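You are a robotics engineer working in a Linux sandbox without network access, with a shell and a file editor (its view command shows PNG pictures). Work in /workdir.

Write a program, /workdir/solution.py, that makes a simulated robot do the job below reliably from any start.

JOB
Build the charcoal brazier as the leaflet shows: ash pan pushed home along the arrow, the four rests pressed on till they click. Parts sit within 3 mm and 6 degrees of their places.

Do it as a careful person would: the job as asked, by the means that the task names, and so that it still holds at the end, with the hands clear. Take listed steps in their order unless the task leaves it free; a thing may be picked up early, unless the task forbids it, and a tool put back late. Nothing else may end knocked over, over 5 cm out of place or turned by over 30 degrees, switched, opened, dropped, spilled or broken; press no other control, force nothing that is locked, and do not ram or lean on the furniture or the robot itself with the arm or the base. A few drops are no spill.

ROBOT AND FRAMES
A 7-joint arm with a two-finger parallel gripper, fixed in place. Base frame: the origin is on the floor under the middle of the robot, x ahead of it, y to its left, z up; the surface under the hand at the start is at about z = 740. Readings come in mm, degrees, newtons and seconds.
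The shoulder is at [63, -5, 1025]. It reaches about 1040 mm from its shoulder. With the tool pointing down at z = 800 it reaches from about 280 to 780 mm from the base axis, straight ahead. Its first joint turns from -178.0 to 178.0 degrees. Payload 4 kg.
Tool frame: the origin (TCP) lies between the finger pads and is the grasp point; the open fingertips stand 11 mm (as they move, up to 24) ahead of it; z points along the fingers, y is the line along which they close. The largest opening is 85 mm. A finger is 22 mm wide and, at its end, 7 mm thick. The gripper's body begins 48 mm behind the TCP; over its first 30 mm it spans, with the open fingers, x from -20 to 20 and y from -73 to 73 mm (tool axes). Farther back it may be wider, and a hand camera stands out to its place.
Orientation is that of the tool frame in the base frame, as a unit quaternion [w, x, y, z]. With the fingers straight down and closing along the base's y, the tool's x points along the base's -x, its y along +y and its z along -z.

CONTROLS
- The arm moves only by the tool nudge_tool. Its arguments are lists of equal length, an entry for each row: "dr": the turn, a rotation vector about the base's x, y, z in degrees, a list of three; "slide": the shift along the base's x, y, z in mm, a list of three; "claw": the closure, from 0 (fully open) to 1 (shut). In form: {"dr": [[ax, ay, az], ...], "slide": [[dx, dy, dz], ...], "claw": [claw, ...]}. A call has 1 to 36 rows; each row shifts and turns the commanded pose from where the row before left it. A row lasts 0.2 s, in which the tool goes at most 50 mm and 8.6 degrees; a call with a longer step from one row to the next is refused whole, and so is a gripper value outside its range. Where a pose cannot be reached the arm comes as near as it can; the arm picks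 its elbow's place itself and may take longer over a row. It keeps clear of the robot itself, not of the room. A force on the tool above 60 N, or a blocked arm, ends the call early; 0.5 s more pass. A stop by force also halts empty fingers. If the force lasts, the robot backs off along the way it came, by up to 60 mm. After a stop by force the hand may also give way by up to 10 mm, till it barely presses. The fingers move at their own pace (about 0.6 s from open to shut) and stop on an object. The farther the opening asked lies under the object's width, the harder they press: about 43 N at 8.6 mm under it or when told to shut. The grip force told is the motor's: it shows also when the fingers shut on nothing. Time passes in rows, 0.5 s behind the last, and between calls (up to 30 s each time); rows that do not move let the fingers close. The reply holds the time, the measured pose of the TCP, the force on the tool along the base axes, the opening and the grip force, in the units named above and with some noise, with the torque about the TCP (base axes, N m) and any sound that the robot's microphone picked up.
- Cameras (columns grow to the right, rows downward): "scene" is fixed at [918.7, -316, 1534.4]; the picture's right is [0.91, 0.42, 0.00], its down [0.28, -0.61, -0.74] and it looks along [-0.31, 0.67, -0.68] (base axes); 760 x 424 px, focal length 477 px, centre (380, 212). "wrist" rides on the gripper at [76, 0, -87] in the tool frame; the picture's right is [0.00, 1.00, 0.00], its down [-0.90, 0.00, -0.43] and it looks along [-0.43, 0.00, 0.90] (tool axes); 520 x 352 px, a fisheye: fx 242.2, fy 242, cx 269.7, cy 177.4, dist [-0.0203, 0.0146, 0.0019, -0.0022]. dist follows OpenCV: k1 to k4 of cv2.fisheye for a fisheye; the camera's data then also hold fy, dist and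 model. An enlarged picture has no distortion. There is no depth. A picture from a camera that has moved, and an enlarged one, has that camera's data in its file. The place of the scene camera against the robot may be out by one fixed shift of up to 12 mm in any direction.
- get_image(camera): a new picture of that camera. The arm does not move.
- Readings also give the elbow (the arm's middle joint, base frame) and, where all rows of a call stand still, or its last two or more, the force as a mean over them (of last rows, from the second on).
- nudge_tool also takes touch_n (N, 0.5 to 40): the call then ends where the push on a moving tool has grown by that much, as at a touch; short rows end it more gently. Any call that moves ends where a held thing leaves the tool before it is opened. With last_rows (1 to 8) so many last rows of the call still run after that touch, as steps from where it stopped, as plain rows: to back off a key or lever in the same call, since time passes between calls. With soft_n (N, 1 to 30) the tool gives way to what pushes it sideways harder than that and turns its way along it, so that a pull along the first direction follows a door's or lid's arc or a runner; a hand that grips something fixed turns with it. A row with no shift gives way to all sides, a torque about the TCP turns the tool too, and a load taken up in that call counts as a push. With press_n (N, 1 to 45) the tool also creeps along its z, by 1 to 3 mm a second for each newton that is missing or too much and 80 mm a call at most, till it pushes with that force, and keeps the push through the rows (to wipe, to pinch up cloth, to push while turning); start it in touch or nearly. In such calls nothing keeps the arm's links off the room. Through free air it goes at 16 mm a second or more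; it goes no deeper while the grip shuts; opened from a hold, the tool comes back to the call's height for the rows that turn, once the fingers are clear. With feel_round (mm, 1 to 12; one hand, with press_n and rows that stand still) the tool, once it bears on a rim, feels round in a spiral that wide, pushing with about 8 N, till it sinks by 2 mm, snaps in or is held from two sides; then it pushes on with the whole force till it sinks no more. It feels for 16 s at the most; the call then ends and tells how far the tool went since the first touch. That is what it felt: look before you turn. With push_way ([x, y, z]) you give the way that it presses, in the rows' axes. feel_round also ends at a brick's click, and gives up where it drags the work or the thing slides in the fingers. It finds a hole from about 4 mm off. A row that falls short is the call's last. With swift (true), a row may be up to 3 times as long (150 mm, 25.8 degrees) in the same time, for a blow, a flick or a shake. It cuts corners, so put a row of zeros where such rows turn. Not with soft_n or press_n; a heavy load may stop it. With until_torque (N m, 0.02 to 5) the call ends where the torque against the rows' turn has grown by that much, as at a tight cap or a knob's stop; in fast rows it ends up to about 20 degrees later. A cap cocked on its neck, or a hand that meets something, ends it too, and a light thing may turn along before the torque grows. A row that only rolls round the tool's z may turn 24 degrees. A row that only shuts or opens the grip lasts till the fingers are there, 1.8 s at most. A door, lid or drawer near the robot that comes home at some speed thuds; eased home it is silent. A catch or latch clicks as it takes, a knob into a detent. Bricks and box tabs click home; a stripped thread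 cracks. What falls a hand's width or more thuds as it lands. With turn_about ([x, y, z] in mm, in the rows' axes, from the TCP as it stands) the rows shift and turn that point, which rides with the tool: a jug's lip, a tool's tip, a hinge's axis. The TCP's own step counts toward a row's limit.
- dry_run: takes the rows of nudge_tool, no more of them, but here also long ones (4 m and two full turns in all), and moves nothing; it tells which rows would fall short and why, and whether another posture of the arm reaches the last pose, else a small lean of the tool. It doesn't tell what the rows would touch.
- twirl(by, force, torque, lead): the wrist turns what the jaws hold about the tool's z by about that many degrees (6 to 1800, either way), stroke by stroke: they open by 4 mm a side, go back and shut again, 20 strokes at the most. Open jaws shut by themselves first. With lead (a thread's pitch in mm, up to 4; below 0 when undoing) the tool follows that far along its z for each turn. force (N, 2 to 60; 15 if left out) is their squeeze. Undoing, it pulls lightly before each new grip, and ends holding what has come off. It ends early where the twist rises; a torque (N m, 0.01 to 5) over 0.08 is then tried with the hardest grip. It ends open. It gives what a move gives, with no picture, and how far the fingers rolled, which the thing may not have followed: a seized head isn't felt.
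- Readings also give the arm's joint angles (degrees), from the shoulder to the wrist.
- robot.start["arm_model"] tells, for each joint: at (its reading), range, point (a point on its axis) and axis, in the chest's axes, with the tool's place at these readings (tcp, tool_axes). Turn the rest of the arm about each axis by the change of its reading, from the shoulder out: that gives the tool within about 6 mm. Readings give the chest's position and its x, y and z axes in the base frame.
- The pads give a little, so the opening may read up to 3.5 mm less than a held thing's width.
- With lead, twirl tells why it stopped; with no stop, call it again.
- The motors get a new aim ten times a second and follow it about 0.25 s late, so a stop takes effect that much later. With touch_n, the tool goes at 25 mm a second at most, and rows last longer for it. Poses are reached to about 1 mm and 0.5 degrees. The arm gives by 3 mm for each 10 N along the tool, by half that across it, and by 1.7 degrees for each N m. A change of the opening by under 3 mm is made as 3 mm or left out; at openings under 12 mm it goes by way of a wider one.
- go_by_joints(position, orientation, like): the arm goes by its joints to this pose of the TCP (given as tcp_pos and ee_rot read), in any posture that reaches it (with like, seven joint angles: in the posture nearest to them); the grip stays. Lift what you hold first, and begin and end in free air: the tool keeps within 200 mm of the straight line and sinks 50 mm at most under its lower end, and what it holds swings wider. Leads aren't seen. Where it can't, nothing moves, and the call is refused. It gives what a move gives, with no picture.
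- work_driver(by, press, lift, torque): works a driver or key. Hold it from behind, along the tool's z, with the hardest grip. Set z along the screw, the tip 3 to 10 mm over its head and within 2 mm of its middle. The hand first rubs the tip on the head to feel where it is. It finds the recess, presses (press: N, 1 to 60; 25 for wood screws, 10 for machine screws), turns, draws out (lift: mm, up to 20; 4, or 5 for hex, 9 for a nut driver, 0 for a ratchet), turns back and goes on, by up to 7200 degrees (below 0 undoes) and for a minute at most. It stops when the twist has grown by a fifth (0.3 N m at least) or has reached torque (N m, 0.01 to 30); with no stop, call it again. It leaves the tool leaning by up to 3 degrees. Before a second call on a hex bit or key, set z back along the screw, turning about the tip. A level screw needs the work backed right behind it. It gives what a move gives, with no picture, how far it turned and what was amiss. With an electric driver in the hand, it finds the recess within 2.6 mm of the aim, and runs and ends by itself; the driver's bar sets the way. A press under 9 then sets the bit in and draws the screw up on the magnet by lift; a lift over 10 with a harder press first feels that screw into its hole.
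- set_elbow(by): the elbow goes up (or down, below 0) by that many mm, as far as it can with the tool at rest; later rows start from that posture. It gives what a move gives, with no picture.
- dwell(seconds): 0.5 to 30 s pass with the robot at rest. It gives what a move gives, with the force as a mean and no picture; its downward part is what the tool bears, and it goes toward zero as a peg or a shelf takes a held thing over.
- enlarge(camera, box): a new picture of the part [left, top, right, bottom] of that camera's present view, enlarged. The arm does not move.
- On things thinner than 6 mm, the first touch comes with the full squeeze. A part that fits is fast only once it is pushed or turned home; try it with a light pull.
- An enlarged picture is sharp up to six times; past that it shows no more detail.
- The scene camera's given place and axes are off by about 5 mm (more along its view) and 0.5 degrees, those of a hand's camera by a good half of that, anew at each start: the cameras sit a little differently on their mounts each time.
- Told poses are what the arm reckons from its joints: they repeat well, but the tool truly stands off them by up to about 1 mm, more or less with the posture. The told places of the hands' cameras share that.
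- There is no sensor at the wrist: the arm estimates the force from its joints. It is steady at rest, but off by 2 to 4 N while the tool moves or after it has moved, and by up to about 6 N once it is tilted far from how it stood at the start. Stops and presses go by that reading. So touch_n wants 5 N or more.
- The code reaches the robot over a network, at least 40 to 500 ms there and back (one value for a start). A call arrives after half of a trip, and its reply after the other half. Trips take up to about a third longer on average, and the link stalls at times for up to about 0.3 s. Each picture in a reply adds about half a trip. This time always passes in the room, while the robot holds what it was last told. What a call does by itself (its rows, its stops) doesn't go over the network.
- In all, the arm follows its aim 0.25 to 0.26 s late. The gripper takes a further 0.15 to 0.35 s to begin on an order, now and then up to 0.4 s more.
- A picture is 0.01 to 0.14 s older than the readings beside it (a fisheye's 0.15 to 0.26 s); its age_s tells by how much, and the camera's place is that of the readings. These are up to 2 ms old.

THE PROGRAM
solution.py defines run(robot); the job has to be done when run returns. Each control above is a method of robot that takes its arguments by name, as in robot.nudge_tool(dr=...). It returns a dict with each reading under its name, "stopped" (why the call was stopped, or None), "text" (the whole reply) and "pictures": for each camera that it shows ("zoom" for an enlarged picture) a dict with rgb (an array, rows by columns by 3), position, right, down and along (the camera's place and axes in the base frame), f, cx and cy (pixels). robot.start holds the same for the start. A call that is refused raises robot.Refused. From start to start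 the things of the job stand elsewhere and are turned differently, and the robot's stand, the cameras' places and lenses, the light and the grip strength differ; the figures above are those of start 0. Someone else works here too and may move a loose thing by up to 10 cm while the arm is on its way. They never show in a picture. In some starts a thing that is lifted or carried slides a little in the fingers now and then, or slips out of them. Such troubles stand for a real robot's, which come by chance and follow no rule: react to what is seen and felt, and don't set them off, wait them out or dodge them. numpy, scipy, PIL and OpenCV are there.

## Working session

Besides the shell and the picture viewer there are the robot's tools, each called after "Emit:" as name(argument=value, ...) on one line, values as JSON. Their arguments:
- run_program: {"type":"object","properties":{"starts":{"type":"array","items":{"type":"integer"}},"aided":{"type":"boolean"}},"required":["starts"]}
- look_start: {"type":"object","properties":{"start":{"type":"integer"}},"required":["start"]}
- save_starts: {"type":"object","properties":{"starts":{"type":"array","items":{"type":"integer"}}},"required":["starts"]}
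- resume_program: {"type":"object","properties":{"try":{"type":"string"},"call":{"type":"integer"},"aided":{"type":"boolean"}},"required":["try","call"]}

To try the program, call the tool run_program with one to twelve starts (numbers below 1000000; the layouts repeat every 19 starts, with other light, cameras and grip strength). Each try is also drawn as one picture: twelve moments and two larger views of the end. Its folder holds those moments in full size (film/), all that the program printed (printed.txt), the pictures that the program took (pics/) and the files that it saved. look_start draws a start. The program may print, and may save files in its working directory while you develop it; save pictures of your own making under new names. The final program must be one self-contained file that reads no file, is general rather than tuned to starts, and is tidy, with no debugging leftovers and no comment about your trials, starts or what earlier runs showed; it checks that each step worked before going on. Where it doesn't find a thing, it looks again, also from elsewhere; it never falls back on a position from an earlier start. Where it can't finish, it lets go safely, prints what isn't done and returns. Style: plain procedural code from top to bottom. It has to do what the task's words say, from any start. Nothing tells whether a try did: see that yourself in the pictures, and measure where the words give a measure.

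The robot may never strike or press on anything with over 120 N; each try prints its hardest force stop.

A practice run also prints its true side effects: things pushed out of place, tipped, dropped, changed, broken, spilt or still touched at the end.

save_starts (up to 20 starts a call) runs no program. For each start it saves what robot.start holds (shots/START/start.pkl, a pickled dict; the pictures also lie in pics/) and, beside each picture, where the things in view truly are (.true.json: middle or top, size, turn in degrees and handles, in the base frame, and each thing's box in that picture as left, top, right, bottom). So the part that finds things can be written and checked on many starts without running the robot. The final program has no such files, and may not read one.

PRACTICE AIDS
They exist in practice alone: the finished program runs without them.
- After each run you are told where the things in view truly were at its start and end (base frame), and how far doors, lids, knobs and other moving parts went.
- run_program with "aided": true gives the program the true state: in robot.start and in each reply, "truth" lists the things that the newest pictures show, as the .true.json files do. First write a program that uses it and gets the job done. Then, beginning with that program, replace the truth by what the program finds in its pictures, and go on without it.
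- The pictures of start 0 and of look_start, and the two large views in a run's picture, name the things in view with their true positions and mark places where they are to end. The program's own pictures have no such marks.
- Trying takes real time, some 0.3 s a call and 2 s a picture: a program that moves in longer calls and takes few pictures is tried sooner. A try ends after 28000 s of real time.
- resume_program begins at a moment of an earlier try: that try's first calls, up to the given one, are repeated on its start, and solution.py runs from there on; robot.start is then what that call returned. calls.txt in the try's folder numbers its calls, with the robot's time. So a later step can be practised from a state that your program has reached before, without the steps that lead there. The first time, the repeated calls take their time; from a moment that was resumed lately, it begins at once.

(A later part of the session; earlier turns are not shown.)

```bash
cd /workdir; wc dev/p[0-9]_*.py; cat dev/p0_head.py dev/p1_geom.py dev/p2_parts.py
```

```text
   32   190  1135 dev/p0_head.py
  205   801  6151 dev/p1_geom.py
  229  1639 10809 dev/p2_parts.py
  217  1524 11225 dev/p3_vision.py
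  173  1055  7064 dev/p4_motion.py
  188  1144  8516 dev/p5_look.py
  126   882  6156 dev/p6_plan.py
  272  1294 10360 dev/p7_job.py
 1442  8529 61416 total
"""Builds the charcoal brazier in the order of its leaflet.

The hand camera finds the parts by their edges and colours. Each part is looked at before it is
gripped, measured again in the fingers, lowered into its place with a force guard, and checked there.
Lengths are in mm and angles in degrees. A part's origin lies under its middle; the frame's arrow
points along its +y.
"""
from functools import lru_cache
from itertools import product
from types import SimpleNamespace

import cv2
import numpy as np
from scipy.spatial import ConvexHull
from scipy.spatial.transform import Rotation

TABLE = 740.0
SHOULDER = np.array([60.0, 0.0, 1025.0])
WRIST = 309.5       # from the TCP back to the wrist joint
UPPER_ARM, FOREARM = 421.0, 314.0
REACH = 712.0       # from the shoulder to the wrist joint
ROW_TIME = 0.2
GRID = 3.0          # cell of the top views that are searched for parts
WHOLE_TABLE = (520, 170), (740, 980)    # middle and half size of the area that is searched

S = SimpleNamespace()   # what is known about the robot and the things on the table


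class Trouble(Exception):
    """A step has not gone as planned."""


# ---------------------------------------------------------------- poses (4 x 4 matrices, mm and degrees)

def unit(v):
    v = np.asarray(v, float)
    return v / (np.linalg.norm(v, axis=-1, keepdims=True) + 1e-12)


def pose(p=(0, 0, 0), turn=(0, 0, 0)):
    T = np.eye(4)
    T[:3, :3] = Rotation.from_rotvec(np.asarray(turn, float), degrees=True).as_matrix()
    T[:3, 3] = p
    return T


def flat(x, y, z, yaw=0.0):
    return pose((x, y, z), (0, 0, yaw))


def from_axes(p, x, y, z):
    T = np.eye(4)
    T[:3] = np.column_stack([x, y, z, p])
    return T


def inv(T):
    return np.linalg.inv(T)


def put(T, p):
    return np.asarray(p, float) @ T[:3, :3].T + T[:3, 3]


def shifted(T, d):
    T = T.copy()
    T[:3, 3] += d
    return T


def raised(T, height):
    return shifted(T, (0, 0, height))


def turn_of(T):
    return Rotation.from_matrix(T[:3, :3]).as_rotvec(degrees=True)


def yaw_of(T):
    return np.degrees(np.arctan2(T[1, 0] - T[0, 1], T[0, 0] + T[1, 1]))


def tilt_of(T):
    return np.degrees(np.arccos(np.clip(T[2, 2], -1, 1)))


def apart(A, B):
    """Distance and angle between two poses."""
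    D = inv(A) @ B
    return np.linalg.norm(D[:3, 3]), np.linalg.norm(turn_of(D))


def wrap(a, period=360.0):
    return (a + period / 2) % period - period / 2


def heading(a):
    return np.array([np.cos(np.radians(a)), np.sin(np.radians(a)), 0.0])


def bearing(v):
    return np.degrees(np.arctan2(v[1], v[0]))


def ramp(v, zero, one):
    return np.clip((v - zero) / (one - zero), 0, 1)


# ---------------------------------------------------------------- shapes: edges to match, colours, convex solids

def box(xs, ys, zs):
    return np.array([(x, y, z) for x in xs for y in ys for z in zs], float)


def rect(xs, ys, z):
    return np.array([(xs[0], ys[0], z), (xs[1], ys[0], z), (xs[1], ys[1], z), (xs[0], ys[1], z)], float)


def square(half, z):
    return rect((-half, half), (-half, half), z)


def circle(centre, r, axis=2, n=16):
    a = np.arange(n) * 2 * np.pi / n
    return np.asarray(centre, float) + r * np.roll(np.c_[np.cos(a), np.sin(a), 0 * a], axis + 1, 1)


def along(a, b, step):
    """Points spread evenly between a and b."""
    a, b = np.asarray(a, float), np.asarray(b, float)
    n = max(1, int(np.linalg.norm(b - a) / step + 0.4))
    return a + (b - a) * (np.arange(n)[:, None] + 0.5) / n


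def around(corners, step):
    return np.vstack([along(a, b, step) for a, b in zip(corners, np.roll(corners, -1, 0))])


def shape():
    none = np.zeros((0, 3))
    return SimpleNamespace(points=none, ways=none, radii=np.zeros(0), paints=[], solids=[], hulls=[], skin=none)


def add_edge(m, points, ways, radius=0.0):
    m.points = np.vstack([m.points, points])
    m.ways = np.vstack([m.ways, np.broadcast_to(unit(ways), points.shape)])
    m.radii = np.r_[m.radii, np.broadcast_to(radius, len(points))]


def add_line(m, corners, step=4.0):
    for a, b in zip(corners, corners[1:]):
        add_edge(m, along(a, b, step), np.subtract(b, a))


def add_loop(m, corners, step=4.0):
    add_line(m, [*corners, corners[0]], step)


def add_ring(m, centre, r, axis=2, n=16):
    points = circle(centre, r, axis, n)
    add_edge(m, points, np.cross(np.eye(3)[axis], points - centre))


def add_skin(m, points):
    m.skin = np.vstack([m.skin, points])
    m.low, m.high = m.skin.min(0), m.skin.max(0)
    m.bounds = box(*zip(m.low, m.high))


def add_solid(m, *corners):
    """Adds the corners' hull as planes, and points along its edges as the shape's skin."""
    corners = np.vstack(corners).astype(float)
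    hull = ConvexHull(corners)
    m.solids.append(np.unique(hull.equations.round(4), axis=0))
    m.hulls.append(corners)
    skin = [corners]
    for face, (ends, others) in enumerate(zip(hull.simplices, hull.neighbors)):
        for k, other in enumerate(others):
            a, b = corners[np.delete(ends, k)]
            if other > face and np.linalg.norm(a - b) > 12 and hull.equations[face, :3] @ hull.equations[other, :3] < 0.99:
                skin.append(along(a, b, 10))
    add_skin(m, np.vstack(skin))


def add_rod(m, a, b, r, step=2.0):
    for side in (-r, r):
        add_edge(m, along(a, b, step), np.subtract(b, a), side)
    axis = int(np.argmax(abs(np.subtract(b, a))))
    add_solid(m, circle(a, r, axis, 8), circle(b, r, axis, 8))


def add_slab(m, xs, ys, zs, step=4.0):
    for z in zs:
        add_loop(m, rect(xs, ys, z), step)
    add_solid(m, box(xs, ys, zs))


def add_paint(m, what, weight, points):
    """Marks points that show a colour (or, for a number, an edge at that angle); a weight below 0 means they don't."""
    m.paints.append((what, weight, np.asarray(points, float)))


def add_shape(m, part, T):
    add_edge(m, put(T, part.points), part.ways @ T[:3, :3].T, part.radii)
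    m.solids += [planes @ inv(T) for planes in part.solids]
    m.hulls += [put(T, corners) for corners in part.hulls]
    add_skin(m, put(T, part.skin))


def hidden(points, eye, solids):
    """Which points have one of the solids between them and the eye."""
    out = np.zeros(len(points), bool)
    for planes in solids:
        a = points @ planes[:, :3].T + planes[:, 3] + 0.25
        b = planes[:, :3] @ eye + planes[:, 3] + 0.25
        t = a / np.where(abs(a - b) < 1e-9, 1e-9, a - b)
        enter = np.where(a > 0, t, 0).max(1)
        leave = np.where(b > 0, t, 1).min(1)
        out |= (enter < leave) & ~((a > 0) & (b > 0)).any(1)
    return out


def touching(a, A, b, B, margin):
    """Whether shape a at pose A and shape b at pose B come within about margin of each other."""
    pairs = (a, b, inv(B) @ A), (b, a, inv(A) @ B)
    for m, other, D in pairs:
        bounds = put(D, m.bounds)
        if (bounds.min(0) > other.high + margin).any() or (bounds.max(0) < other.low - margin).any():
            return False
    for m, other, D in pairs:
        points = put(D, m.skin)
        points = points[((points > other.low - margin) & (points < other.high + margin)).all(1)]
        if len(points) and any(((points @ planes[:, :3].T + planes[:, 3]).max(1) < margin).any() for planes in other.solids):
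            return True
    return False


# ---------------------------------------------------------------- the things of the job

QUARTERS = [flat(0, 0, 0, a) for a in (0, 90, 180, 270)]
LEANS = (0, 12, -12, 24, -24, 36, -36)
SLOTS = [flat(0, y, 8) for y in (-60, -20, 20, 60)]


def pin_shape():
    m = shape()
    add_rod(m, (0, 0, 110), (0, 0, 122), 3, 1.5)
    add_ring(m, (0, 0, 126), 1.3, 2, 6)
    return m


def frame_shape():
    m = shape()
    add_slab(m, (-90, 90), (-90, 90), (12, 18), 5)
    add_loop(m, [(0, -23, 18), (21, -57, 18), (0, -46, 18), (-21, -57, 18)], 2.5)
    add_loop(m, rect((-51, 51), (50, 54), 30))
    for x in (-51.3, -45.3, 45.3, 51.3):
        add_line(m, [(x, -45, 24), (x, 48, 24)])
    for R in QUARTERS:
        add_shape(m, pin_shape(), R @ flat(75, 75, 0))
        add_solid(m, put(R, box((69, 81), (69, 81), (0, 102))), put(R, box((72, 78), (72, 78), (108,))))
        add_solid(m, put(R, box((61, 69), (71, 79), (18, 108))))
        add_solid(m, put(R, box((71, 79), (61, 69), (18, 108))))
        for x, y in ((81, 69), (81, 81), (69, 81)):
            add_line(m, put(R, [(x, y, 25), (x, y, 100)]), 7)
    add_paint(m, "yellow", 0.5, [(0, -34, 18), (0, -40, 18), (-7, -43, 18), (7, -43, 18)])
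    add_paint(m, "dark", 0.3, np.vstack([box((-28, 0, 28), (-10, 10, 30), (18,)), around(square(78, 18), 32)]))
    return m


def panel_shape():
    m = shape()
    for y in (-1, 1):
        add_line(m, [(-68, y, 3), (-68, y, 87), (-65, y, 90), (65, y, 90), (68, y, 87), (68, y, 3)], 3)
    for x, z in ((-68, 87), (-65, 90), (65, 90), (68, 87), (-68, 3), (68, 3)):
        add_line(m, [(x, -0.6, z), (x, 0.6, z)], 0.3)
    add_solid(m, box((-68, 68), (-1, 1), (3, 87)), box((-65, 65), (-1, 1), (0, 90)))
    return m


def rack_shape(full):
    m = shape()
    add_slab(m, (-78, 78), (-74.3, 74.3), (0, 28))
    for slot in SLOTS:
        for x, y, z in box((-74, 74), (-1.85, 1.85), (20,)):
            add_line(m, put(slot, [(x - 4, y, z), (x + 4, y, z)]), 2)
        if full:
            add_shape(m, panel_shape(), slot @ pose(turn=(-1.3 * np.sign(slot[1, 3]), 0, 0)))
    add_paint(m, "wood", -0.3, box((-72, -40, 0, 40, 72), (-68, -40, 0, 40, 68), (28,)))
    add_paint(m, "dark", -0.3, box((-72, 72), (-68, -40, 0, 40, 68), (28,)))
    add_paint(m, "wood", 0.3, around(square(100, 0), 40))
    add_paint(m, "red", 0.4, box((-50, -20, 20, 50), (-62, 62), (78,)))
    return m


def pan_shape():
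    m = shape()
    add_slab(m, (-44, 44), (-48, 76.5), (0, 24))
    add_loop(m, rect((-41.4, 41.4), (-45.4, 73.9), 24))
    add_slab(m, (-53, 53), (-51.7, -49), (0, 35))
    for x in (-53, 53):
        add_line(m, [(x, -51.7, 0), (x, -51.7, 35)])
    add_rod(m, (0, -62, 19), (0, -74, 19), 12)
    add_ring(m, (0, -76.5, 19), 11, 1)
    add_paint(m, "pale", 0.4, box((-25, 0, 25), (-28, 0, 28, 56), (12,)))
    add_paint(m, "wood", -0.15, box((-5, 5), (-63, -70), (27,)))
    add_paint(m, "pale", -0.3, around(rect((-62, 62), (-64, 94), 12), 40))
    add_paint(m, 90, 0.2, box((-12, 12), (-62, -67, -72), (19,)))
    return m


def bowl_shape():
    m = shape()
    for half, z in ((88, 52), (88, 49), (62, 52), (31, 3)):
        add_loop(m, square(half, z))
    for R in QUARTERS:
        add_ring(m, put(R, (75, 75, 52)), 4.3, 2, 12)
        add_solid(m, put(R, box((62, 88), (-88, 88), (49, 52))))
        add_solid(m, put(R, box((62, 65), (-62, 62), (49,))), put(R, box((39, 42), (-39, 39), (0,))))
    for R in QUARTERS[::2]:
        add_loop(m, put(R, rect((84, 88), (-22, 22), 70)), 2)
        add_solid(m, put(R, box((84, 88), (-22, 22), (52, 70))))
        for x, y, z in put(R, rect((84, 88), (-22, 22), 52)):
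            add_line(m, [(x, y, z), (x, y, 70)], 3)
    add_paint(m, "dark", 0.4, np.vstack([around(square(76, 52), 30), around(square(50, 28), 33)]))
    add_paint(m, "dark", -0.3, around(square(108, 52), 36))
    return m


def grate_shape():
    m = shape()
    add_slab(m, (-38, 38), (-38, 38), (0, 6), 3)
    for k in range(-3, 3):
        add_loop(m, rect((11.7 * k + 3, 11.7 * k + 8.7), (-32, 32), 6))
    add_rod(m, (0, 0, 8), (0, 0, 32), 8, 3)
    add_ring(m, (0, 0, 32), 8, 2, 20)
    add_paint(m, "wood", -0.3, box((-30, -10, 10, 30), (-30, -10, 10, 30), (6,)))
    add_paint(m, "wood", 0.3, around(square(52, 0), 26))
    return m


def rest_shape():
    m = shape()
    for r, z, n in ((13, 0, 24), (13, 22, 32), (5, 28, 12)):
        add_ring(m, (0, 0, z), r, 2, n)
    add_rod(m, (0, 0, 0), (0, 0, 22), 13)
    add_rod(m, (0, 0, 22), (0, 0, 28), 5)
    add_paint(m, "yellow", 1.5, circle((0, 0, 22), 7, 2, 12))
    add_paint(m, "yellow", -1.5, circle((0, 0, 22), 18, 2, 16))
    add_paint(m, "wood", 0.3, circle((0, 0, 0), 32, 2, 16))
    return m


def griddle_shape():
    m = shape()
    for r, z in ((99, 0), (99, 12), (97, 12)):
        add_ring(m, (0, 0, z), r, 2, 80)
    add_solid(m, circle((0, 0, 0), 99, 2, 32), circle((0, 0, 12), 99, 2, 32))
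    for x in (-1, 1):
        add_rod(m, (97.3 * x, -17, 36.3), (97.3 * x, 17, 36.3), 3, 1.5)
        for y in (-22, 22):
            add_rod(m, (94.3 * x, y, 14), (96.7 * x, y, 31), 3)
    add_paint(m, "dark", 0.4, np.vstack([circle((0, 0, 6), r, 2, 12) for r in (20, 55, 85)]))
    add_paint(m, "dark", -0.3, circle((0, 0, 6), 116, 2, 20))
    add_paint(m, "pale", 0.2, box((-97.3, 97.3), (-15, -5, 5, 15), (36,)))
    return m


def leaflet_shape():
    m = shape()
    add_loop(m, [(-210, -96, 2), (210, -96, 2), (210, 38, 265), (-210, 38, 265)], 8)
    add_solid(m, box((-210, 210), (-96, 96), (0,)), box((-210, 210), (38,), (265,)))
    slope = [(0, -96 + 0.506 * z, z) for z in (12, 48, 96, 144)]
    add_paint(m, "pale", 0.5, [np.add(p, (x, 0, 0)) for p in slope for x in (-202, -120, -40, 40, 120, 202)])
    add_paint(m, "pale", -0.3, [np.add(p, (x, 0, 0)) for p in slope[:3] for x in (-220, 220)])
    add_paint(m, "wood", 0.3, along((-210, -108, 0), (210, -108, 0), 40))
    return m


@lru_cache(None)
def finger_shape(gap):
    """The fingers and their links in the tool's axes, for an opening in whole mm."""
    m = shape()
    g, tip = gap / 2, fingertip(gap)
    for s in (-1, 1):
        add_solid(m, box((-11, 11), (s * g, s * (g + 7)), (tip - 38, tip)))
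        add_solid(m, box((-8, 8), (s * (g + 7), s * (g + 12)), (tip - 6,)),
                  box((-13.5, 13.5), (s * (g + 1), s * (g + 24)), (tip - 38, tip - 54)))
        add_solid(m, box((-19.5, 19.5), (s * g, s * (g + 18)), (tip - 46,)), box((-19.5, 19.5), (s * 6, s * 22), (-85,)))
        add_solid(m, box((-13.5, 13.5), (s * (g + 12), s * (g + 30)), (tip - 40, tip - 54)),
                  box((-13.5, 13.5), (s * 52, s * (68 + gap / 12)), (-62, -85)))
    add_solid(m, box((-20, 20), (-30, 30), (-48, -80)))
    return m


@lru_cache(None)
def hand_shape(gap):
    """The fingers with the gripper's body, the camera and the wrist."""
    m = shape()
    add_shape(m, finger_shape(gap), np.eye(4))
    add_solid(m, box((-38, 38), (-42, 42), (-78, -150)))
    add_solid(m, box((64, 96), (-14, 14), (-80, -115)))
    add_solid(m, box((30, 75), (-48, 48), (-140, -180)))
    add_solid(m, circle((0, 0, -150), 48, 2, 8), circle((0, 0, -WRIST - 50), 48, 2, 8))
    return m


def fingertip(gap):
    """How far the fingertips stand ahead of the TCP."""
    return 24 - 13 * (min(gap, 85) / 85) ** 2.2


SHAPES = {"frame": frame_shape(), "rack": rack_shape(False), "wall": panel_shape(), "front": panel_shape(),
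          "pan": pan_shape(), "bowl": bowl_shape(), "grate": grate_shape(), "rest": rest_shape(),
          "griddle": griddle_shape(), "leaflet": leaflet_shape()}
# The least turn after which a thing looks the same (0: any turn).
PERIOD = {"frame": 360, "rack": 180, "wall": 180, "front": 180, "pan": 360, "bowl": 180, "grate": 180,
          "rest": 0, "griddle": 180, "leaflet": 360}
# What it takes to believe in a thing: the score of its search, and the share of its edges that show.
LEAST_SCORE = {"frame": 0.3, "rack": 0.4, "pan": 0.7, "bowl": 0.6, "grate": 0.7, "rest": 0.9, "griddle": 0.7, "leaflet": 0.7}
LEAST_SHARE = {"frame": 0.35, "rack": 0.25, "wall": 0.25, "front": 0.25, "pan": 0.35, "bowl": 0.35, "grate": 0.35,
               "rest": 0.25, "griddle": 0.35, "leaflet": 0.1}

# The leaflet's steps: each part with its place on the frame.
STEPS = [("wall", flat(0, 75, 18)), ("wall", flat(-75, 0, 18, 90)), ("wall", flat(75, 0, 18, 90)),
         ("front", flat(0, -75, 18)), ("pan", flat(0, -27, 18)), ("bowl", flat(0, 0, 60)), ("grate", flat(0, 0, 63)),
         *[("rest", R @ flat(75, 75, 112)) for R in QUARTERS], ("griddle", flat(0, 0, 134))]
# The pan is carried from the first of these places to the last, and pushed from there by its knob.
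PAN_WAY = [flat(0, y, 21) for y in (-162, -120, -80)]


def tool_at(p, yaw, lean=0.0):
    """Tool pose with the camera's side towards yaw and the fingers down, leaning towards that side."""
    return flat(*p, yaw) @ pose(turn=(0, -lean, 0)) @ np.diag([1.0, -1.0, -1.0, 1.0])


def pinches(p, floor, yaws, width, opening, copies=QUARTERS[:1], leans=LEANS, lifts=True, roll=0.0):
    """Grips round the point p of a part, with the fingertips no lower than floor."""
    grips = []
    for R, yaw, lean in product(copies, yaws, leans):
        cos, sin, _ = heading(abs(lean))
        depth = (p[2] - floor - 11 * sin) / cos - fingertip(width)
        T = R @ pose(p, (0, roll, 0)) @ tool_at((0, 0, 0), yaw, lean) @ pose((0, 0, depth))
        grips.append(SimpleNamespace(pose=T, width=width, opening=opening, lean=abs(lean), lifts=lifts,
                                     cost=(lean / 16) ** 2 + 0.4 * (lean < 0)))
    return grips


ANY_WAY = range(0, 360, 30)
GRIPS = {"frame": pinches((75, 71, 97), 85, (0, 180), 20, 44, QUARTERS, lifts=False)
                  + pinches((71, 75, 97), 85, (90, 270), 20, 44, QUARTERS, lifts=False),
         "wall": pinches((0, 0, 75), 60, (0, 180), 2, 22),
         "front": pinches((0, 0, 75), 60, (0, 180), 2, 22),
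         "pan": pinches((42.7, -14, 16), 6.5, (90, 270), 3, 22) + pinches((-42.7, -14, 16), 6.5, (90, 270), 3, 22),
         "bowl": pinches((86, 0, 62), 54, (90, 270), 4, 24, QUARTERS[::2])
                 + pinches((86, 0, 62), 54, (0, 180), 44, 62, QUARTERS[::2], (*LEANS, 46, -46), False),
         "grate": pinches((0, 0, 20), 9, ANY_WAY, 16, 38),
         "rest": pinches((0, 0, 13), 3.5, ANY_WAY, 26, 44),
         "griddle": pinches((95.4, 16, 27), 14.5, (90, 270), 6, 26, QUARTERS[::2], roll=6)
                    + pinches((95.4, -16, 27), 14.5, (90, 270), 6, 26, QUARTERS[::2], roll=6)
                    + pinches((95.4, 0, 27), 15, (0, 180), 50, 68, QUARTERS[::2], (*LEANS, 46, -46), False)}
# Poses of the shut fingers against the pan's knob.
PUSHES = [tool_at((0, -76.5, 17), 90 * side, lean * side) @ pose((-11 * side, 0, -24))
          for lean in (12, 24, 3) for side in (1, -1)]
```

```bash
cd /workdir; cat dev/p3_vision.py dev/p4_motion.py
```

```text
# ---------------------------------------------------------------- pictures

def told_pose(shot):
    u, _, v = np.linalg.svd(np.column_stack([shot["right"], shot["down"], shot["along"]]))
    return from_axes(shot["position"], *(u @ v).T)


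def fisheye(points, tool):
    """Where points lie in the hand camera's own picture."""
    q = put(inv(tool @ S.mount), points)
    r = np.hypot(q[:, 0], q[:, 1]) + 1e-9
    a = np.minimum(np.arctan2(r, q[:, 2]), 1.5)
    a = a * np.polyval([*S.lens["dist"][::-1], 1], a * a)
    return q[:, :2] * (a / r)[:, None] * (S.lens["f"], S.lens["fy"]) + (S.lens["cx"], S.lens["cy"])


def picture(points):
    """An enlarged picture of the hand camera that takes in the points as far as it can."""
    uv = fisheye(points, S.tool)
    first = np.array([60, 0])
    last = np.array(S.lens["rgb"].shape[1::-1]) - first
    low = np.clip(uv.min(0) - 8, first, last - 60)
    high = np.clip(uv.max(0) + 8, low + 60, last)
    return view_of(S.robot.enlarge(camera="wrist", box=[int(v) for v in (*low, *high)])["pictures"]["zoom"])


def view_of(shot):
    rgb = shot["rgb"].astype(np.float32)
    view = SimpleNamespace(told=told_pose(shot), f=shot["f"], centre=np.array([shot["cx"], shot["cy"]]),
                           size=np.array(rgb.shape[1::-1]), tool=S.tool, hand=finger_shape(round(S.gap)),
                           tone=cv2.GaussianBlur(16 * np.sqrt(rgb + 4), (0, 0), 0.6), colours=colours(rgb))
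    covered = np.zeros(rgb.shape[:2], np.uint8)
    for corners in view.hand.hulls:
        uv, depth = project(view, put(S.tool, corners))
        cv2.fillConvexPoly(covered, cv2.convexHull(uv[depth > 1].astype(np.int32)), 1)
    view.free = 1 - cv2.dilate(covered, np.ones((9, 9))).astype(np.float32)
    return view


def colours(rgb):
    """How well each pixel fits each colour, from -1 to 1. Brightness is judged against the table's wood."""
    r, g, b = np.moveaxis(cv2.GaussianBlur(rgb, (0, 0), 0.7), 2, 0)
    warmth, hue = (r - b) / (r + 20), (g - b) / np.maximum(r - b, 10)
    wooden = ramp(warmth, 0.28, 0.4) * ramp(hue, 0.15, 0.3)
    table = wooden > 0.9
    light = (r + g) / (np.median((r + g)[table]) if table.sum() > 2000 else 380)
    fits = {"wood": wooden * ramp(light, 0.5, 0.75), "dark": ramp(light, 0.7, 0.5),
            "pale": ramp(warmth, 0.25, 0.12) * ramp(light, 0.55, 0.75),
            "red": ramp(warmth, 0.3, 0.45) * ramp(hue, 0.22, 0.1),
            "yellow": 0.5 + ramp(warmth, 0.15, 0.35) * (ramp(hue, 0.25, 0.85) - 0.5)}
    return {name: (2 * share - 1).astype(np.float32) for name, share in fits.items()}


def camera(view):
    return view.told @ S.trim


def project(view, points):
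    q = put(inv(camera(view)), points)
    return q[..., :2] / np.maximum(q[..., 2:], 1) * view.f + view.centre, q[..., 2]


def sample(image, uv):
    uv = uv.astype(np.float32)
    return cv2.remap(image, uv[..., 0], uv[..., 1], cv2.INTER_LINEAR)


# ---------------------------------------------------------------- finding a thing on the table

def top_view(views, centre, half):
    """A part of the table as seen from straight above.

    Its layer(z, what) maps, at the height z, a colour or the strength of edges that run at some angle.
    """
    low, high = np.subtract(centre, half), np.add(centre, half)
    x, y = np.meshgrid(np.arange(low[0], high[0], GRID), np.arange(low[1], high[1], GRID))

    @lru_cache(None)
    def level(z):
        points = np.dstack([x, y, 0 * x + TABLE + z])
        sums, total = 0, 1e-6
        for view in views:
            uv, depth = project(view, points)
            eye = camera(view)[:3, 3]
            seen = cv2.erode(sample(view.free, uv) * (depth > 1), np.ones((3, 3))) > 0.99
            weight = (seen * ((eye[2] - TABLE) ** 2 / ((points - eye) ** 2).sum(2)) ** 3).astype(np.float32)
            tone = sample(cv2.GaussianBlur(view.tone, (0, 0), 0.3 * GRID * view.f / (eye[2] - TABLE)), uv)
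            gx, gy = cv2.Sobel(tone, -1, 1, 0, ksize=1), cv2.Sobel(tone, -1, 0, 1, ksize=1)
            xx, yy, xy = (cv2.GaussianBlur((a * b).sum(2), (0, 0), 0.6) for a, b in ((gx, gx), (gy, gy), (gx, gy)))
            layers = [(yy - xx) / (xx + yy + 900), -2 * xy / (xx + yy + 900)]
            sums = sums + weight * np.array(layers + [sample(image, uv) for image in view.colours.values()])
            total = total + weight
        return dict(zip(["cos", "sin", *views[0].colours], sums / (total + 0.003)))

    @lru_cache(None)
    def layer(z, what):
        if isinstance(what, str):
            return level(z)[what]
        cos, sin = heading(2 * what)[:2].astype(np.float32)
        return level(z)["cos"] * cos + level(z)["sin"] * sin

    return SimpleNamespace(layer=layer, low=low, size=x.shape)


def search(kind, m, top):
    """The poses on the table at which a shape matches a top view, the best first, each with its score."""
    level = (abs(m.ways[:, 2]) < 0.1) & (m.radii == 0) & ~hidden(m.points, np.array([0, 0, 500]), m.solids)
    keep = np.flatnonzero(level)[::max(1, level.sum() // 110)]
    marks = [(p, bearing(way), 1 / len(keep)) for p, way in zip(m.points[keep], m.ways[keep])]
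    marks += [(p, colour, weight / len(points)) for colour, weight, points in m.paints for p in points]
    radius = max(np.hypot(*p[:2]) for p, _, _ in marks)
    pad = int(radius / GRID) + 2
    rows, columns = top.size
    best = np.full((rows - 2 * pad, columns - 2 * pad), -9, np.float32)
    yaws = np.zeros_like(best)
    for yaw in np.linspace(0, PERIOD[kind], int(np.radians(PERIOD[kind]) * radius / 9) + 1, endpoint=False):
        score = np.zeros_like(best)
        cells = pad + np.rint(put(flat(0, 0, 0, yaw), [p for p, _, _ in marks]) / GRID).astype(int)
        for (p, what, weight), (u, v, _) in zip(marks, cells):
            image = top.layer(6 * round(p[2] / 6), what if isinstance(what, str) else 15 * round((what + yaw) / 15) % 180)
            cv2.scaleAdd(image[v:v + len(best), u:u + best.shape[1]], weight, score, score)
        yaws[score > best] = yaw
        best = np.maximum(best, score)
    peaks = np.argwhere(best == cv2.dilate(best, np.ones((9, 9))))
    peaks = sorted(peaks, key=lambda cell: -best[tuple(cell)])[:30]
    return [(float(best[v, u]), flat(*(top.low + GRID * (pad + np.array([u, v]))), TABLE, yaws[v, u])) for v, u in peaks]


# ---------------------------------------------------------------- fitting a shape's edges to pictures

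def edge_profiles(m, T, view, blinds, width):
    """For each visible edge point: its place, how its picture shifts as it moves, and the edges across it."""
    eye = camera(view)[:3, 3]
    ways = m.ways @ T[:3, :3].T
    points = put(T, m.points)
    points += m.radii[:, None] * unit(np.cross(ways, points - eye))
    uv, depth = project(view, points)
    keep = (depth > 15) & (uv > 4).all(1) & (uv < view.size - 5).all(1)
    keep &= np.linalg.norm(np.cross(ways, unit(points - eye)), axis=1) > 0.15
    for other, B in [(m, T), (view.hand, view.tool), *blinds]:
        keep[keep] = ~hidden(put(inv(B), points[keep]), put(inv(B), eye), other.solids)
    points, ways, uv = points[keep], ways[keep], uv[keep]
    offsets = np.arange(-width - 1, width + 1.1, 0.5)
    if not keep.any():
        return points, points, np.zeros((0, len(offsets) - 4))
    tangent = unit(project(view, points + 0.1 * ways)[0] - uv)
    normal = tangent[:, ::-1] * (-1, 1)
    pull = np.column_stack([((project(view, points + 0.1 * d)[0] - uv) * normal).sum(1) * 10 for d in np.eye(3)])
    across = uv[:, None] + offsets[:, None] * normal[:, None]
    tone = sum(cv2.remap(view.tone, *np.moveaxis(across + k * tangent[:, None], 2, 0).astype(np.float32),
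                         cv2.INTER_LINEAR, borderMode=cv2.BORDER_REPLICATE) for k in (-1.5, 0, 1.5)) / 3
    return points, pull, np.linalg.norm(tone[:, 3:-1] - tone[:, 1:-3], axis=2)


def levers(points, pull, A):
    """How far edge points shift in their picture for shifts along, and turns about, the axes of A."""
    return np.hstack([pull @ A[:3, :3], np.radians(np.cross(points - A[:3, 3], pull) @ A[:3, :3])])


def best_overlay(J, profiles, spread):
    """The change of pose that lays most edge points on edges, by a narrowing random search."""
    random = np.random.default_rng(0)
    strength = (profiles / (profiles + 15)).astype(np.float32)
    strength -= cv2.blur(strength, (15, 1))
    count, middle = len(J), (profiles.shape[1] - 1) / 2
    mean, cover = np.zeros(len(spread)), np.diag(spread ** 2)
    for blur in (3, 2.5, 2, 1.5, 1, 1, 0.7):
        tries = random.multivariate_normal(mean, cover, 1200)
        cells = np.clip(np.rint(2 * tries @ J.T + middle), 0, 2 * middle).astype(int)
        score = cv2.GaussianBlur(strength, (13, 1), blur)[np.arange(count), cells].mean(1)
        elite = tries[np.argsort(-score + 0.002 * ((tries / spread) ** 2).sum(1))[:30]]
        mean, cover = elite[:8].mean(0), 1.5 * np.cov(elite.T) + np.diag((0.01 * spread) ** 2)
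    return mean


def nearest_edges(profiles):
    """Offset of the sharpest edge near the middle of each profile, and how much it counts."""
    offsets = (np.arange(profiles.shape[1]) - (profiles.shape[1] - 1) / 2) / 2
    a, b, c = profiles[:, :-2], profiles[:, 1:-1], profiles[:, 2:]
    peak = (b > a) & (b >= c) & (b > 3.5)
    k = np.argmax(peak * np.minimum(b, 30) * np.exp(-0.25 * offsets[1:-1] ** 2), axis=1)
    a, b, c, peak = (v[np.arange(len(k)), k] for v in (a, b, c, peak))
    return offsets[k + 1] + peak * 0.25 * (a - c) / np.minimum(a - 2 * b + c, -1e-6), peak * np.minimum(b / 15, 1)


def fit(m, T, views, spread, axes=None, blinds=(), trim=None):
    """The pose near T at which a shape's edges lie on those of the pictures, and the share of them that do.

    spread tells how far the pose may be off along and about the axes of a pose (its own, if none is given).
    With a spread for trim, the camera's place on the hand is corrected too.
    """
    axes = T if axes is None else axes
    spread = np.maximum(np.r_[spread, np.zeros(6) if trim is None else trim], 1e-3)
    total = np.zeros(12)
    for width in (20, 3, 3, 3):
        seen = [edge_profiles(m, T, view, blinds, width) for view in views]
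        J = np.vstack([np.hstack([levers(points, pull, axes), -levers(points, pull, camera(view))])
                       for view, (points, pull, _) in zip(views, seen)])
        profiles = np.vstack([profile for _, _, profile in seen])
        if len(J) < 8:
            return T, 0.0
        if width > 3:
            step = best_overlay(J[::1 + len(J) // 500], profiles[::1 + len(J) // 500], spread)
        else:
            offsets, weights = nearest_edges(profiles)
            step = np.zeros(12)
            for _ in range(5):
                trust = weights / (1 + (offsets - J @ step) ** 2 / 1.5) ** 2 * min(1, 150 / len(J))
                step = np.linalg.solve(J.T @ (J * trust[:, None]) + np.diag(spread ** -2),
                                       J.T @ (trust * offsets) - total / spread ** 2)
        total += step
        T = axes @ pose(step[:3], step[3:6]) @ inv(axes) @ T
        if trim is not None:
            S.trim = S.trim @ pose(step[6:9], step[9:])
    return T, float(np.mean(weights * (abs(offsets - J @ step) < 1.0)))


# ---------------------------------------------------------------- what the arm can reach, and what is in its way

def polar(T):
    """Azimuth and radius round the arm's base, height, the hand's twist against the azimuth, and its lean."""
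    out = T[:3, 3] - SHOULDER
    upright = T @ np.diag([1.0, -1.0, -1.0, 1.0])
    yaw = yaw_of(upright)
    lean = turn_of(flat(0, 0, 0, -yaw) @ upright)
    return np.array([bearing(out), np.hypot(*out[:2]), T[2, 3], wrap(yaw - bearing(out)), *lean[:2]])


def unpolar(v):
    p = SHOULDER + v[1] * heading(v[0])
    return flat(p[0], p[1], v[2], v[0] + v[3]) @ pose(turn=(v[4], v[5], 0)) @ np.diag([1.0, -1.0, -1.0, 1.0])


def stretch(T):
    """How far the wrist is from the shoulder at a tool pose; infinite where the arm can't take that pose."""
    x, y, z = T[:3, 3] - WRIST * T[:3, 2] - SHOULDER
    out, span = np.hypot(x, y), np.sqrt(x * x + y * y + z * z)
    if not 290 < span < REACH or out < 180 or np.hypot(*(T[:2, 3] - SHOULDER[:2])) < 225:
        return np.inf
    pitch = np.arctan2(z, out) - np.arccos((span ** 2 + FOREARM ** 2 - UPPER_ARM ** 2) / (2 * span * FOREARM))
    forearm = np.array([x / out * np.cos(pitch), y / out * np.cos(pitch), np.sin(pitch)])
    return span if forearm @ T[:3, 2] > np.cos(np.radians(114)) else np.inf


def strain(tools):
    """How awkward some tool poses are; infinite if one is out of reach or twists the wrist too far."""
    span = max(stretch(T) for T in tools)
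    twist = max(abs(wrap(bearing(T[:, 1]) + 90 - bearing(T[:3, 3] - WRIST * T[:3, 2] - SHOULDER))) for T in tools)
    return np.inf if span > REACH or twist > 155 else 1.5 * max(0, span - 680) / 30 + (twist / 130) ** 4


def others(*left_out):
    return [t for t in S.things if t is not S.held and not any(t is u for u in left_out)]


def in_the_way(m, poses, things, margin):
    """The things that a shape comes too near at any of the poses."""
    return [t for t in things if any(touching(m, T, SHAPES[t.kind], t.pose, margin) for T in poses)]


def hand_fits(tools, opening, things):
    hand = hand_shape(opening)
    return all(put(T, hand.skin)[:, 2].min() > TABLE + 2 for T in tools) and not in_the_way(hand, tools, things, 3.5)


def load():
    """The hand and what it holds, as shapes with their poses in the tool's axes."""
    return [(hand_shape(round(S.gap)), np.eye(4))] + ([(SHAPES[S.held.kind], S.grip)] if S.held else [])


def headroom():
    """The height at which things are carried over all else but the leaflet."""
    return max([put(t.pose, SHAPES[t.kind].bounds)[:, 2].max() for t in others() if t.kind != "leaflet"] + [TABLE + 126]) + 20


def overhead(T):
    lowest = min(put(T @ G, m.skin)[:, 2].min() for m, G in load())
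    return raised(T, max(0, headroom() - lowest))


def tucked(T):
    """The nearest pose, further in or out, that is within reach and clear of the leaflet."""
    outward = heading(bearing(T[:3, 3] - SHOULDER))
    tall = [t for t in S.things if t.kind == "leaflet"]
    for d in sorted(range(-400, 150, 8), key=abs):
        U = shifted(T, d * outward)
        if stretch(U) < np.inf and not any(in_the_way(m, [U @ G], tall, 12) for m, G in load()):
            return U
    return T


# ---------------------------------------------------------------- moving the arm

def note(reply):
    w, x, y, z = reply["ee_rot"]
    S.reply = reply
    S.tool = pose(reply["tcp_pos"], Rotation.from_quat([x, y, z, w]).as_rotvec(degrees=True))
    S.gap = reply["finger_gap"]
    S.clicked = S.clicked or "snap" in str(reply.get("heard"))


def between(A, B, t):
    T = pose(turn=t * turn_of(B @ inv(A))) @ A
    T[:3, 3] = A[:3, 3] + t * (B[:3, 3] - A[:3, 3])
    return T


def follow(path, speed=200.0, **options):
    """Moves the tool through the poses of path, easing in and out. Tells why it was stopped, if it was."""
    path = [S.tool] + list(path)
    steps = [apart(A, B) for A, B in zip(path, path[1:])]
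    clock = np.r_[0, np.cumsum([max(d / speed, a / 40, 1e-6) for d, a in steps])] / ROW_TIME
    calls = int(np.ceil(clock[-1] / 29))
    span = clock[-1] / calls
    easing = [0.3, 0.65] if speed > 60 and span > 2 else []
    pace = np.array(easing + [1.0] * int(np.ceil(span - 2 * sum(easing))) + easing[::-1])
    for call in range(calls):
        last, slide, dr = S.tool, [], []
        for t in span * (call + np.cumsum(pace) / pace.sum()):
            k = min(np.searchsorted(clock, t) - 1, len(steps) - 1)
            T = between(path[k], path[k + 1], (t - clock[k]) / (clock[k + 1] - clock[k]))
            d, w = T[:3, 3] - last[:3, 3], turn_of(T @ inv(last))
            share = 1 / max(1, np.linalg.norm(d) / 49, np.linalg.norm(w) / 8.4)
            slide.append((d * share).tolist())
            dr.append((w * share).tolist())
            last = between(last, T, share)
        note(S.robot.nudge_tool(dr=dr, slide=slide, claw=[S.claw] * len(dr), **options))
        if S.held and S.gap < S.width - min(3, S.width / 2):
            dropped()
        if S.reply["stopped"]:
            break
    return S.reply["stopped"]


def dropped():
    thing, S.held = S.held, None
    thing.pose = flat(*(S.tool @ S.grip)[:2, 3], TABLE, yaw_of(S.tool @ S.grip)) if thing.state != "racked" else thing.pose
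    raise Trouble(f"the {thing.kind} has left the fingers")


def move(path, speed=200.0):
    stopped = follow(path, speed)
    if stopped:
        raise Trouble(f"a move was stopped: {stopped}")


def aim(T):
    """Takes out what is left of the way to a pose."""
    for _ in range(3):
        distance, angle = apart(S.tool, T)
        if distance < 0.35 and angle < 0.15:
            return
        move([T], 60)
    if distance > 3 or angle > 2:
        raise Trouble("a pose was not reached")


def rise():
    """Goes straight up till the hand and what it holds are above the things on the table."""
    height = overhead(S.tool)[2, 3] - S.tool[2, 3]
    if height > 3:
        move([tucked(raised(S.tool, h)) for h in np.linspace(0, height, int(height / 25) + 2)[1:]], 150)


def travel(goal):
    """Takes the hand up, round the arm's base and down to a pose."""
    rise()
    top = overhead(goal)
    a, b = polar(S.tool), polar(top)
    wrist = S.reply["joint angles"][6]
    a[3] = wrist + wrap(a[3] - wrist)
    count = int(abs((b - a) / (5, 40, 40, 10, 10, 10)).max()) + 2
    move([tucked(overhead(unpolar(a + (b - a) * t))) for t in np.linspace(0, 1, count)[1:]], 230)
    height = top[2, 3] - goal[2, 3]
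    if height > 3 or apart(S.tool, goal)[0] > 6:
        move([tucked(raised(goal, h)) for h in np.linspace(height, 0, int(height / 25) + 2)[1:-1]] + [goal], 120)


def feel(goal, force=13.0, speed=25.0):
    """Moves straight to a pose unless something is met, and tells how far short of it the tool has ended."""
    way = unit(goal[:3, 3] - S.tool[:3, 3])
    follow([goal], speed, touch_n=force)
    return float((goal[:3, 3] - S.tool[:3, 3]) @ way)


def jaws(gap):
    S.claw = float(np.clip(1 - gap / 85, 0, 1))
    note(S.robot.nudge_tool(dr=[[0, 0, 0]], slide=[[0, 0, 0]], claw=[S.claw]))
```

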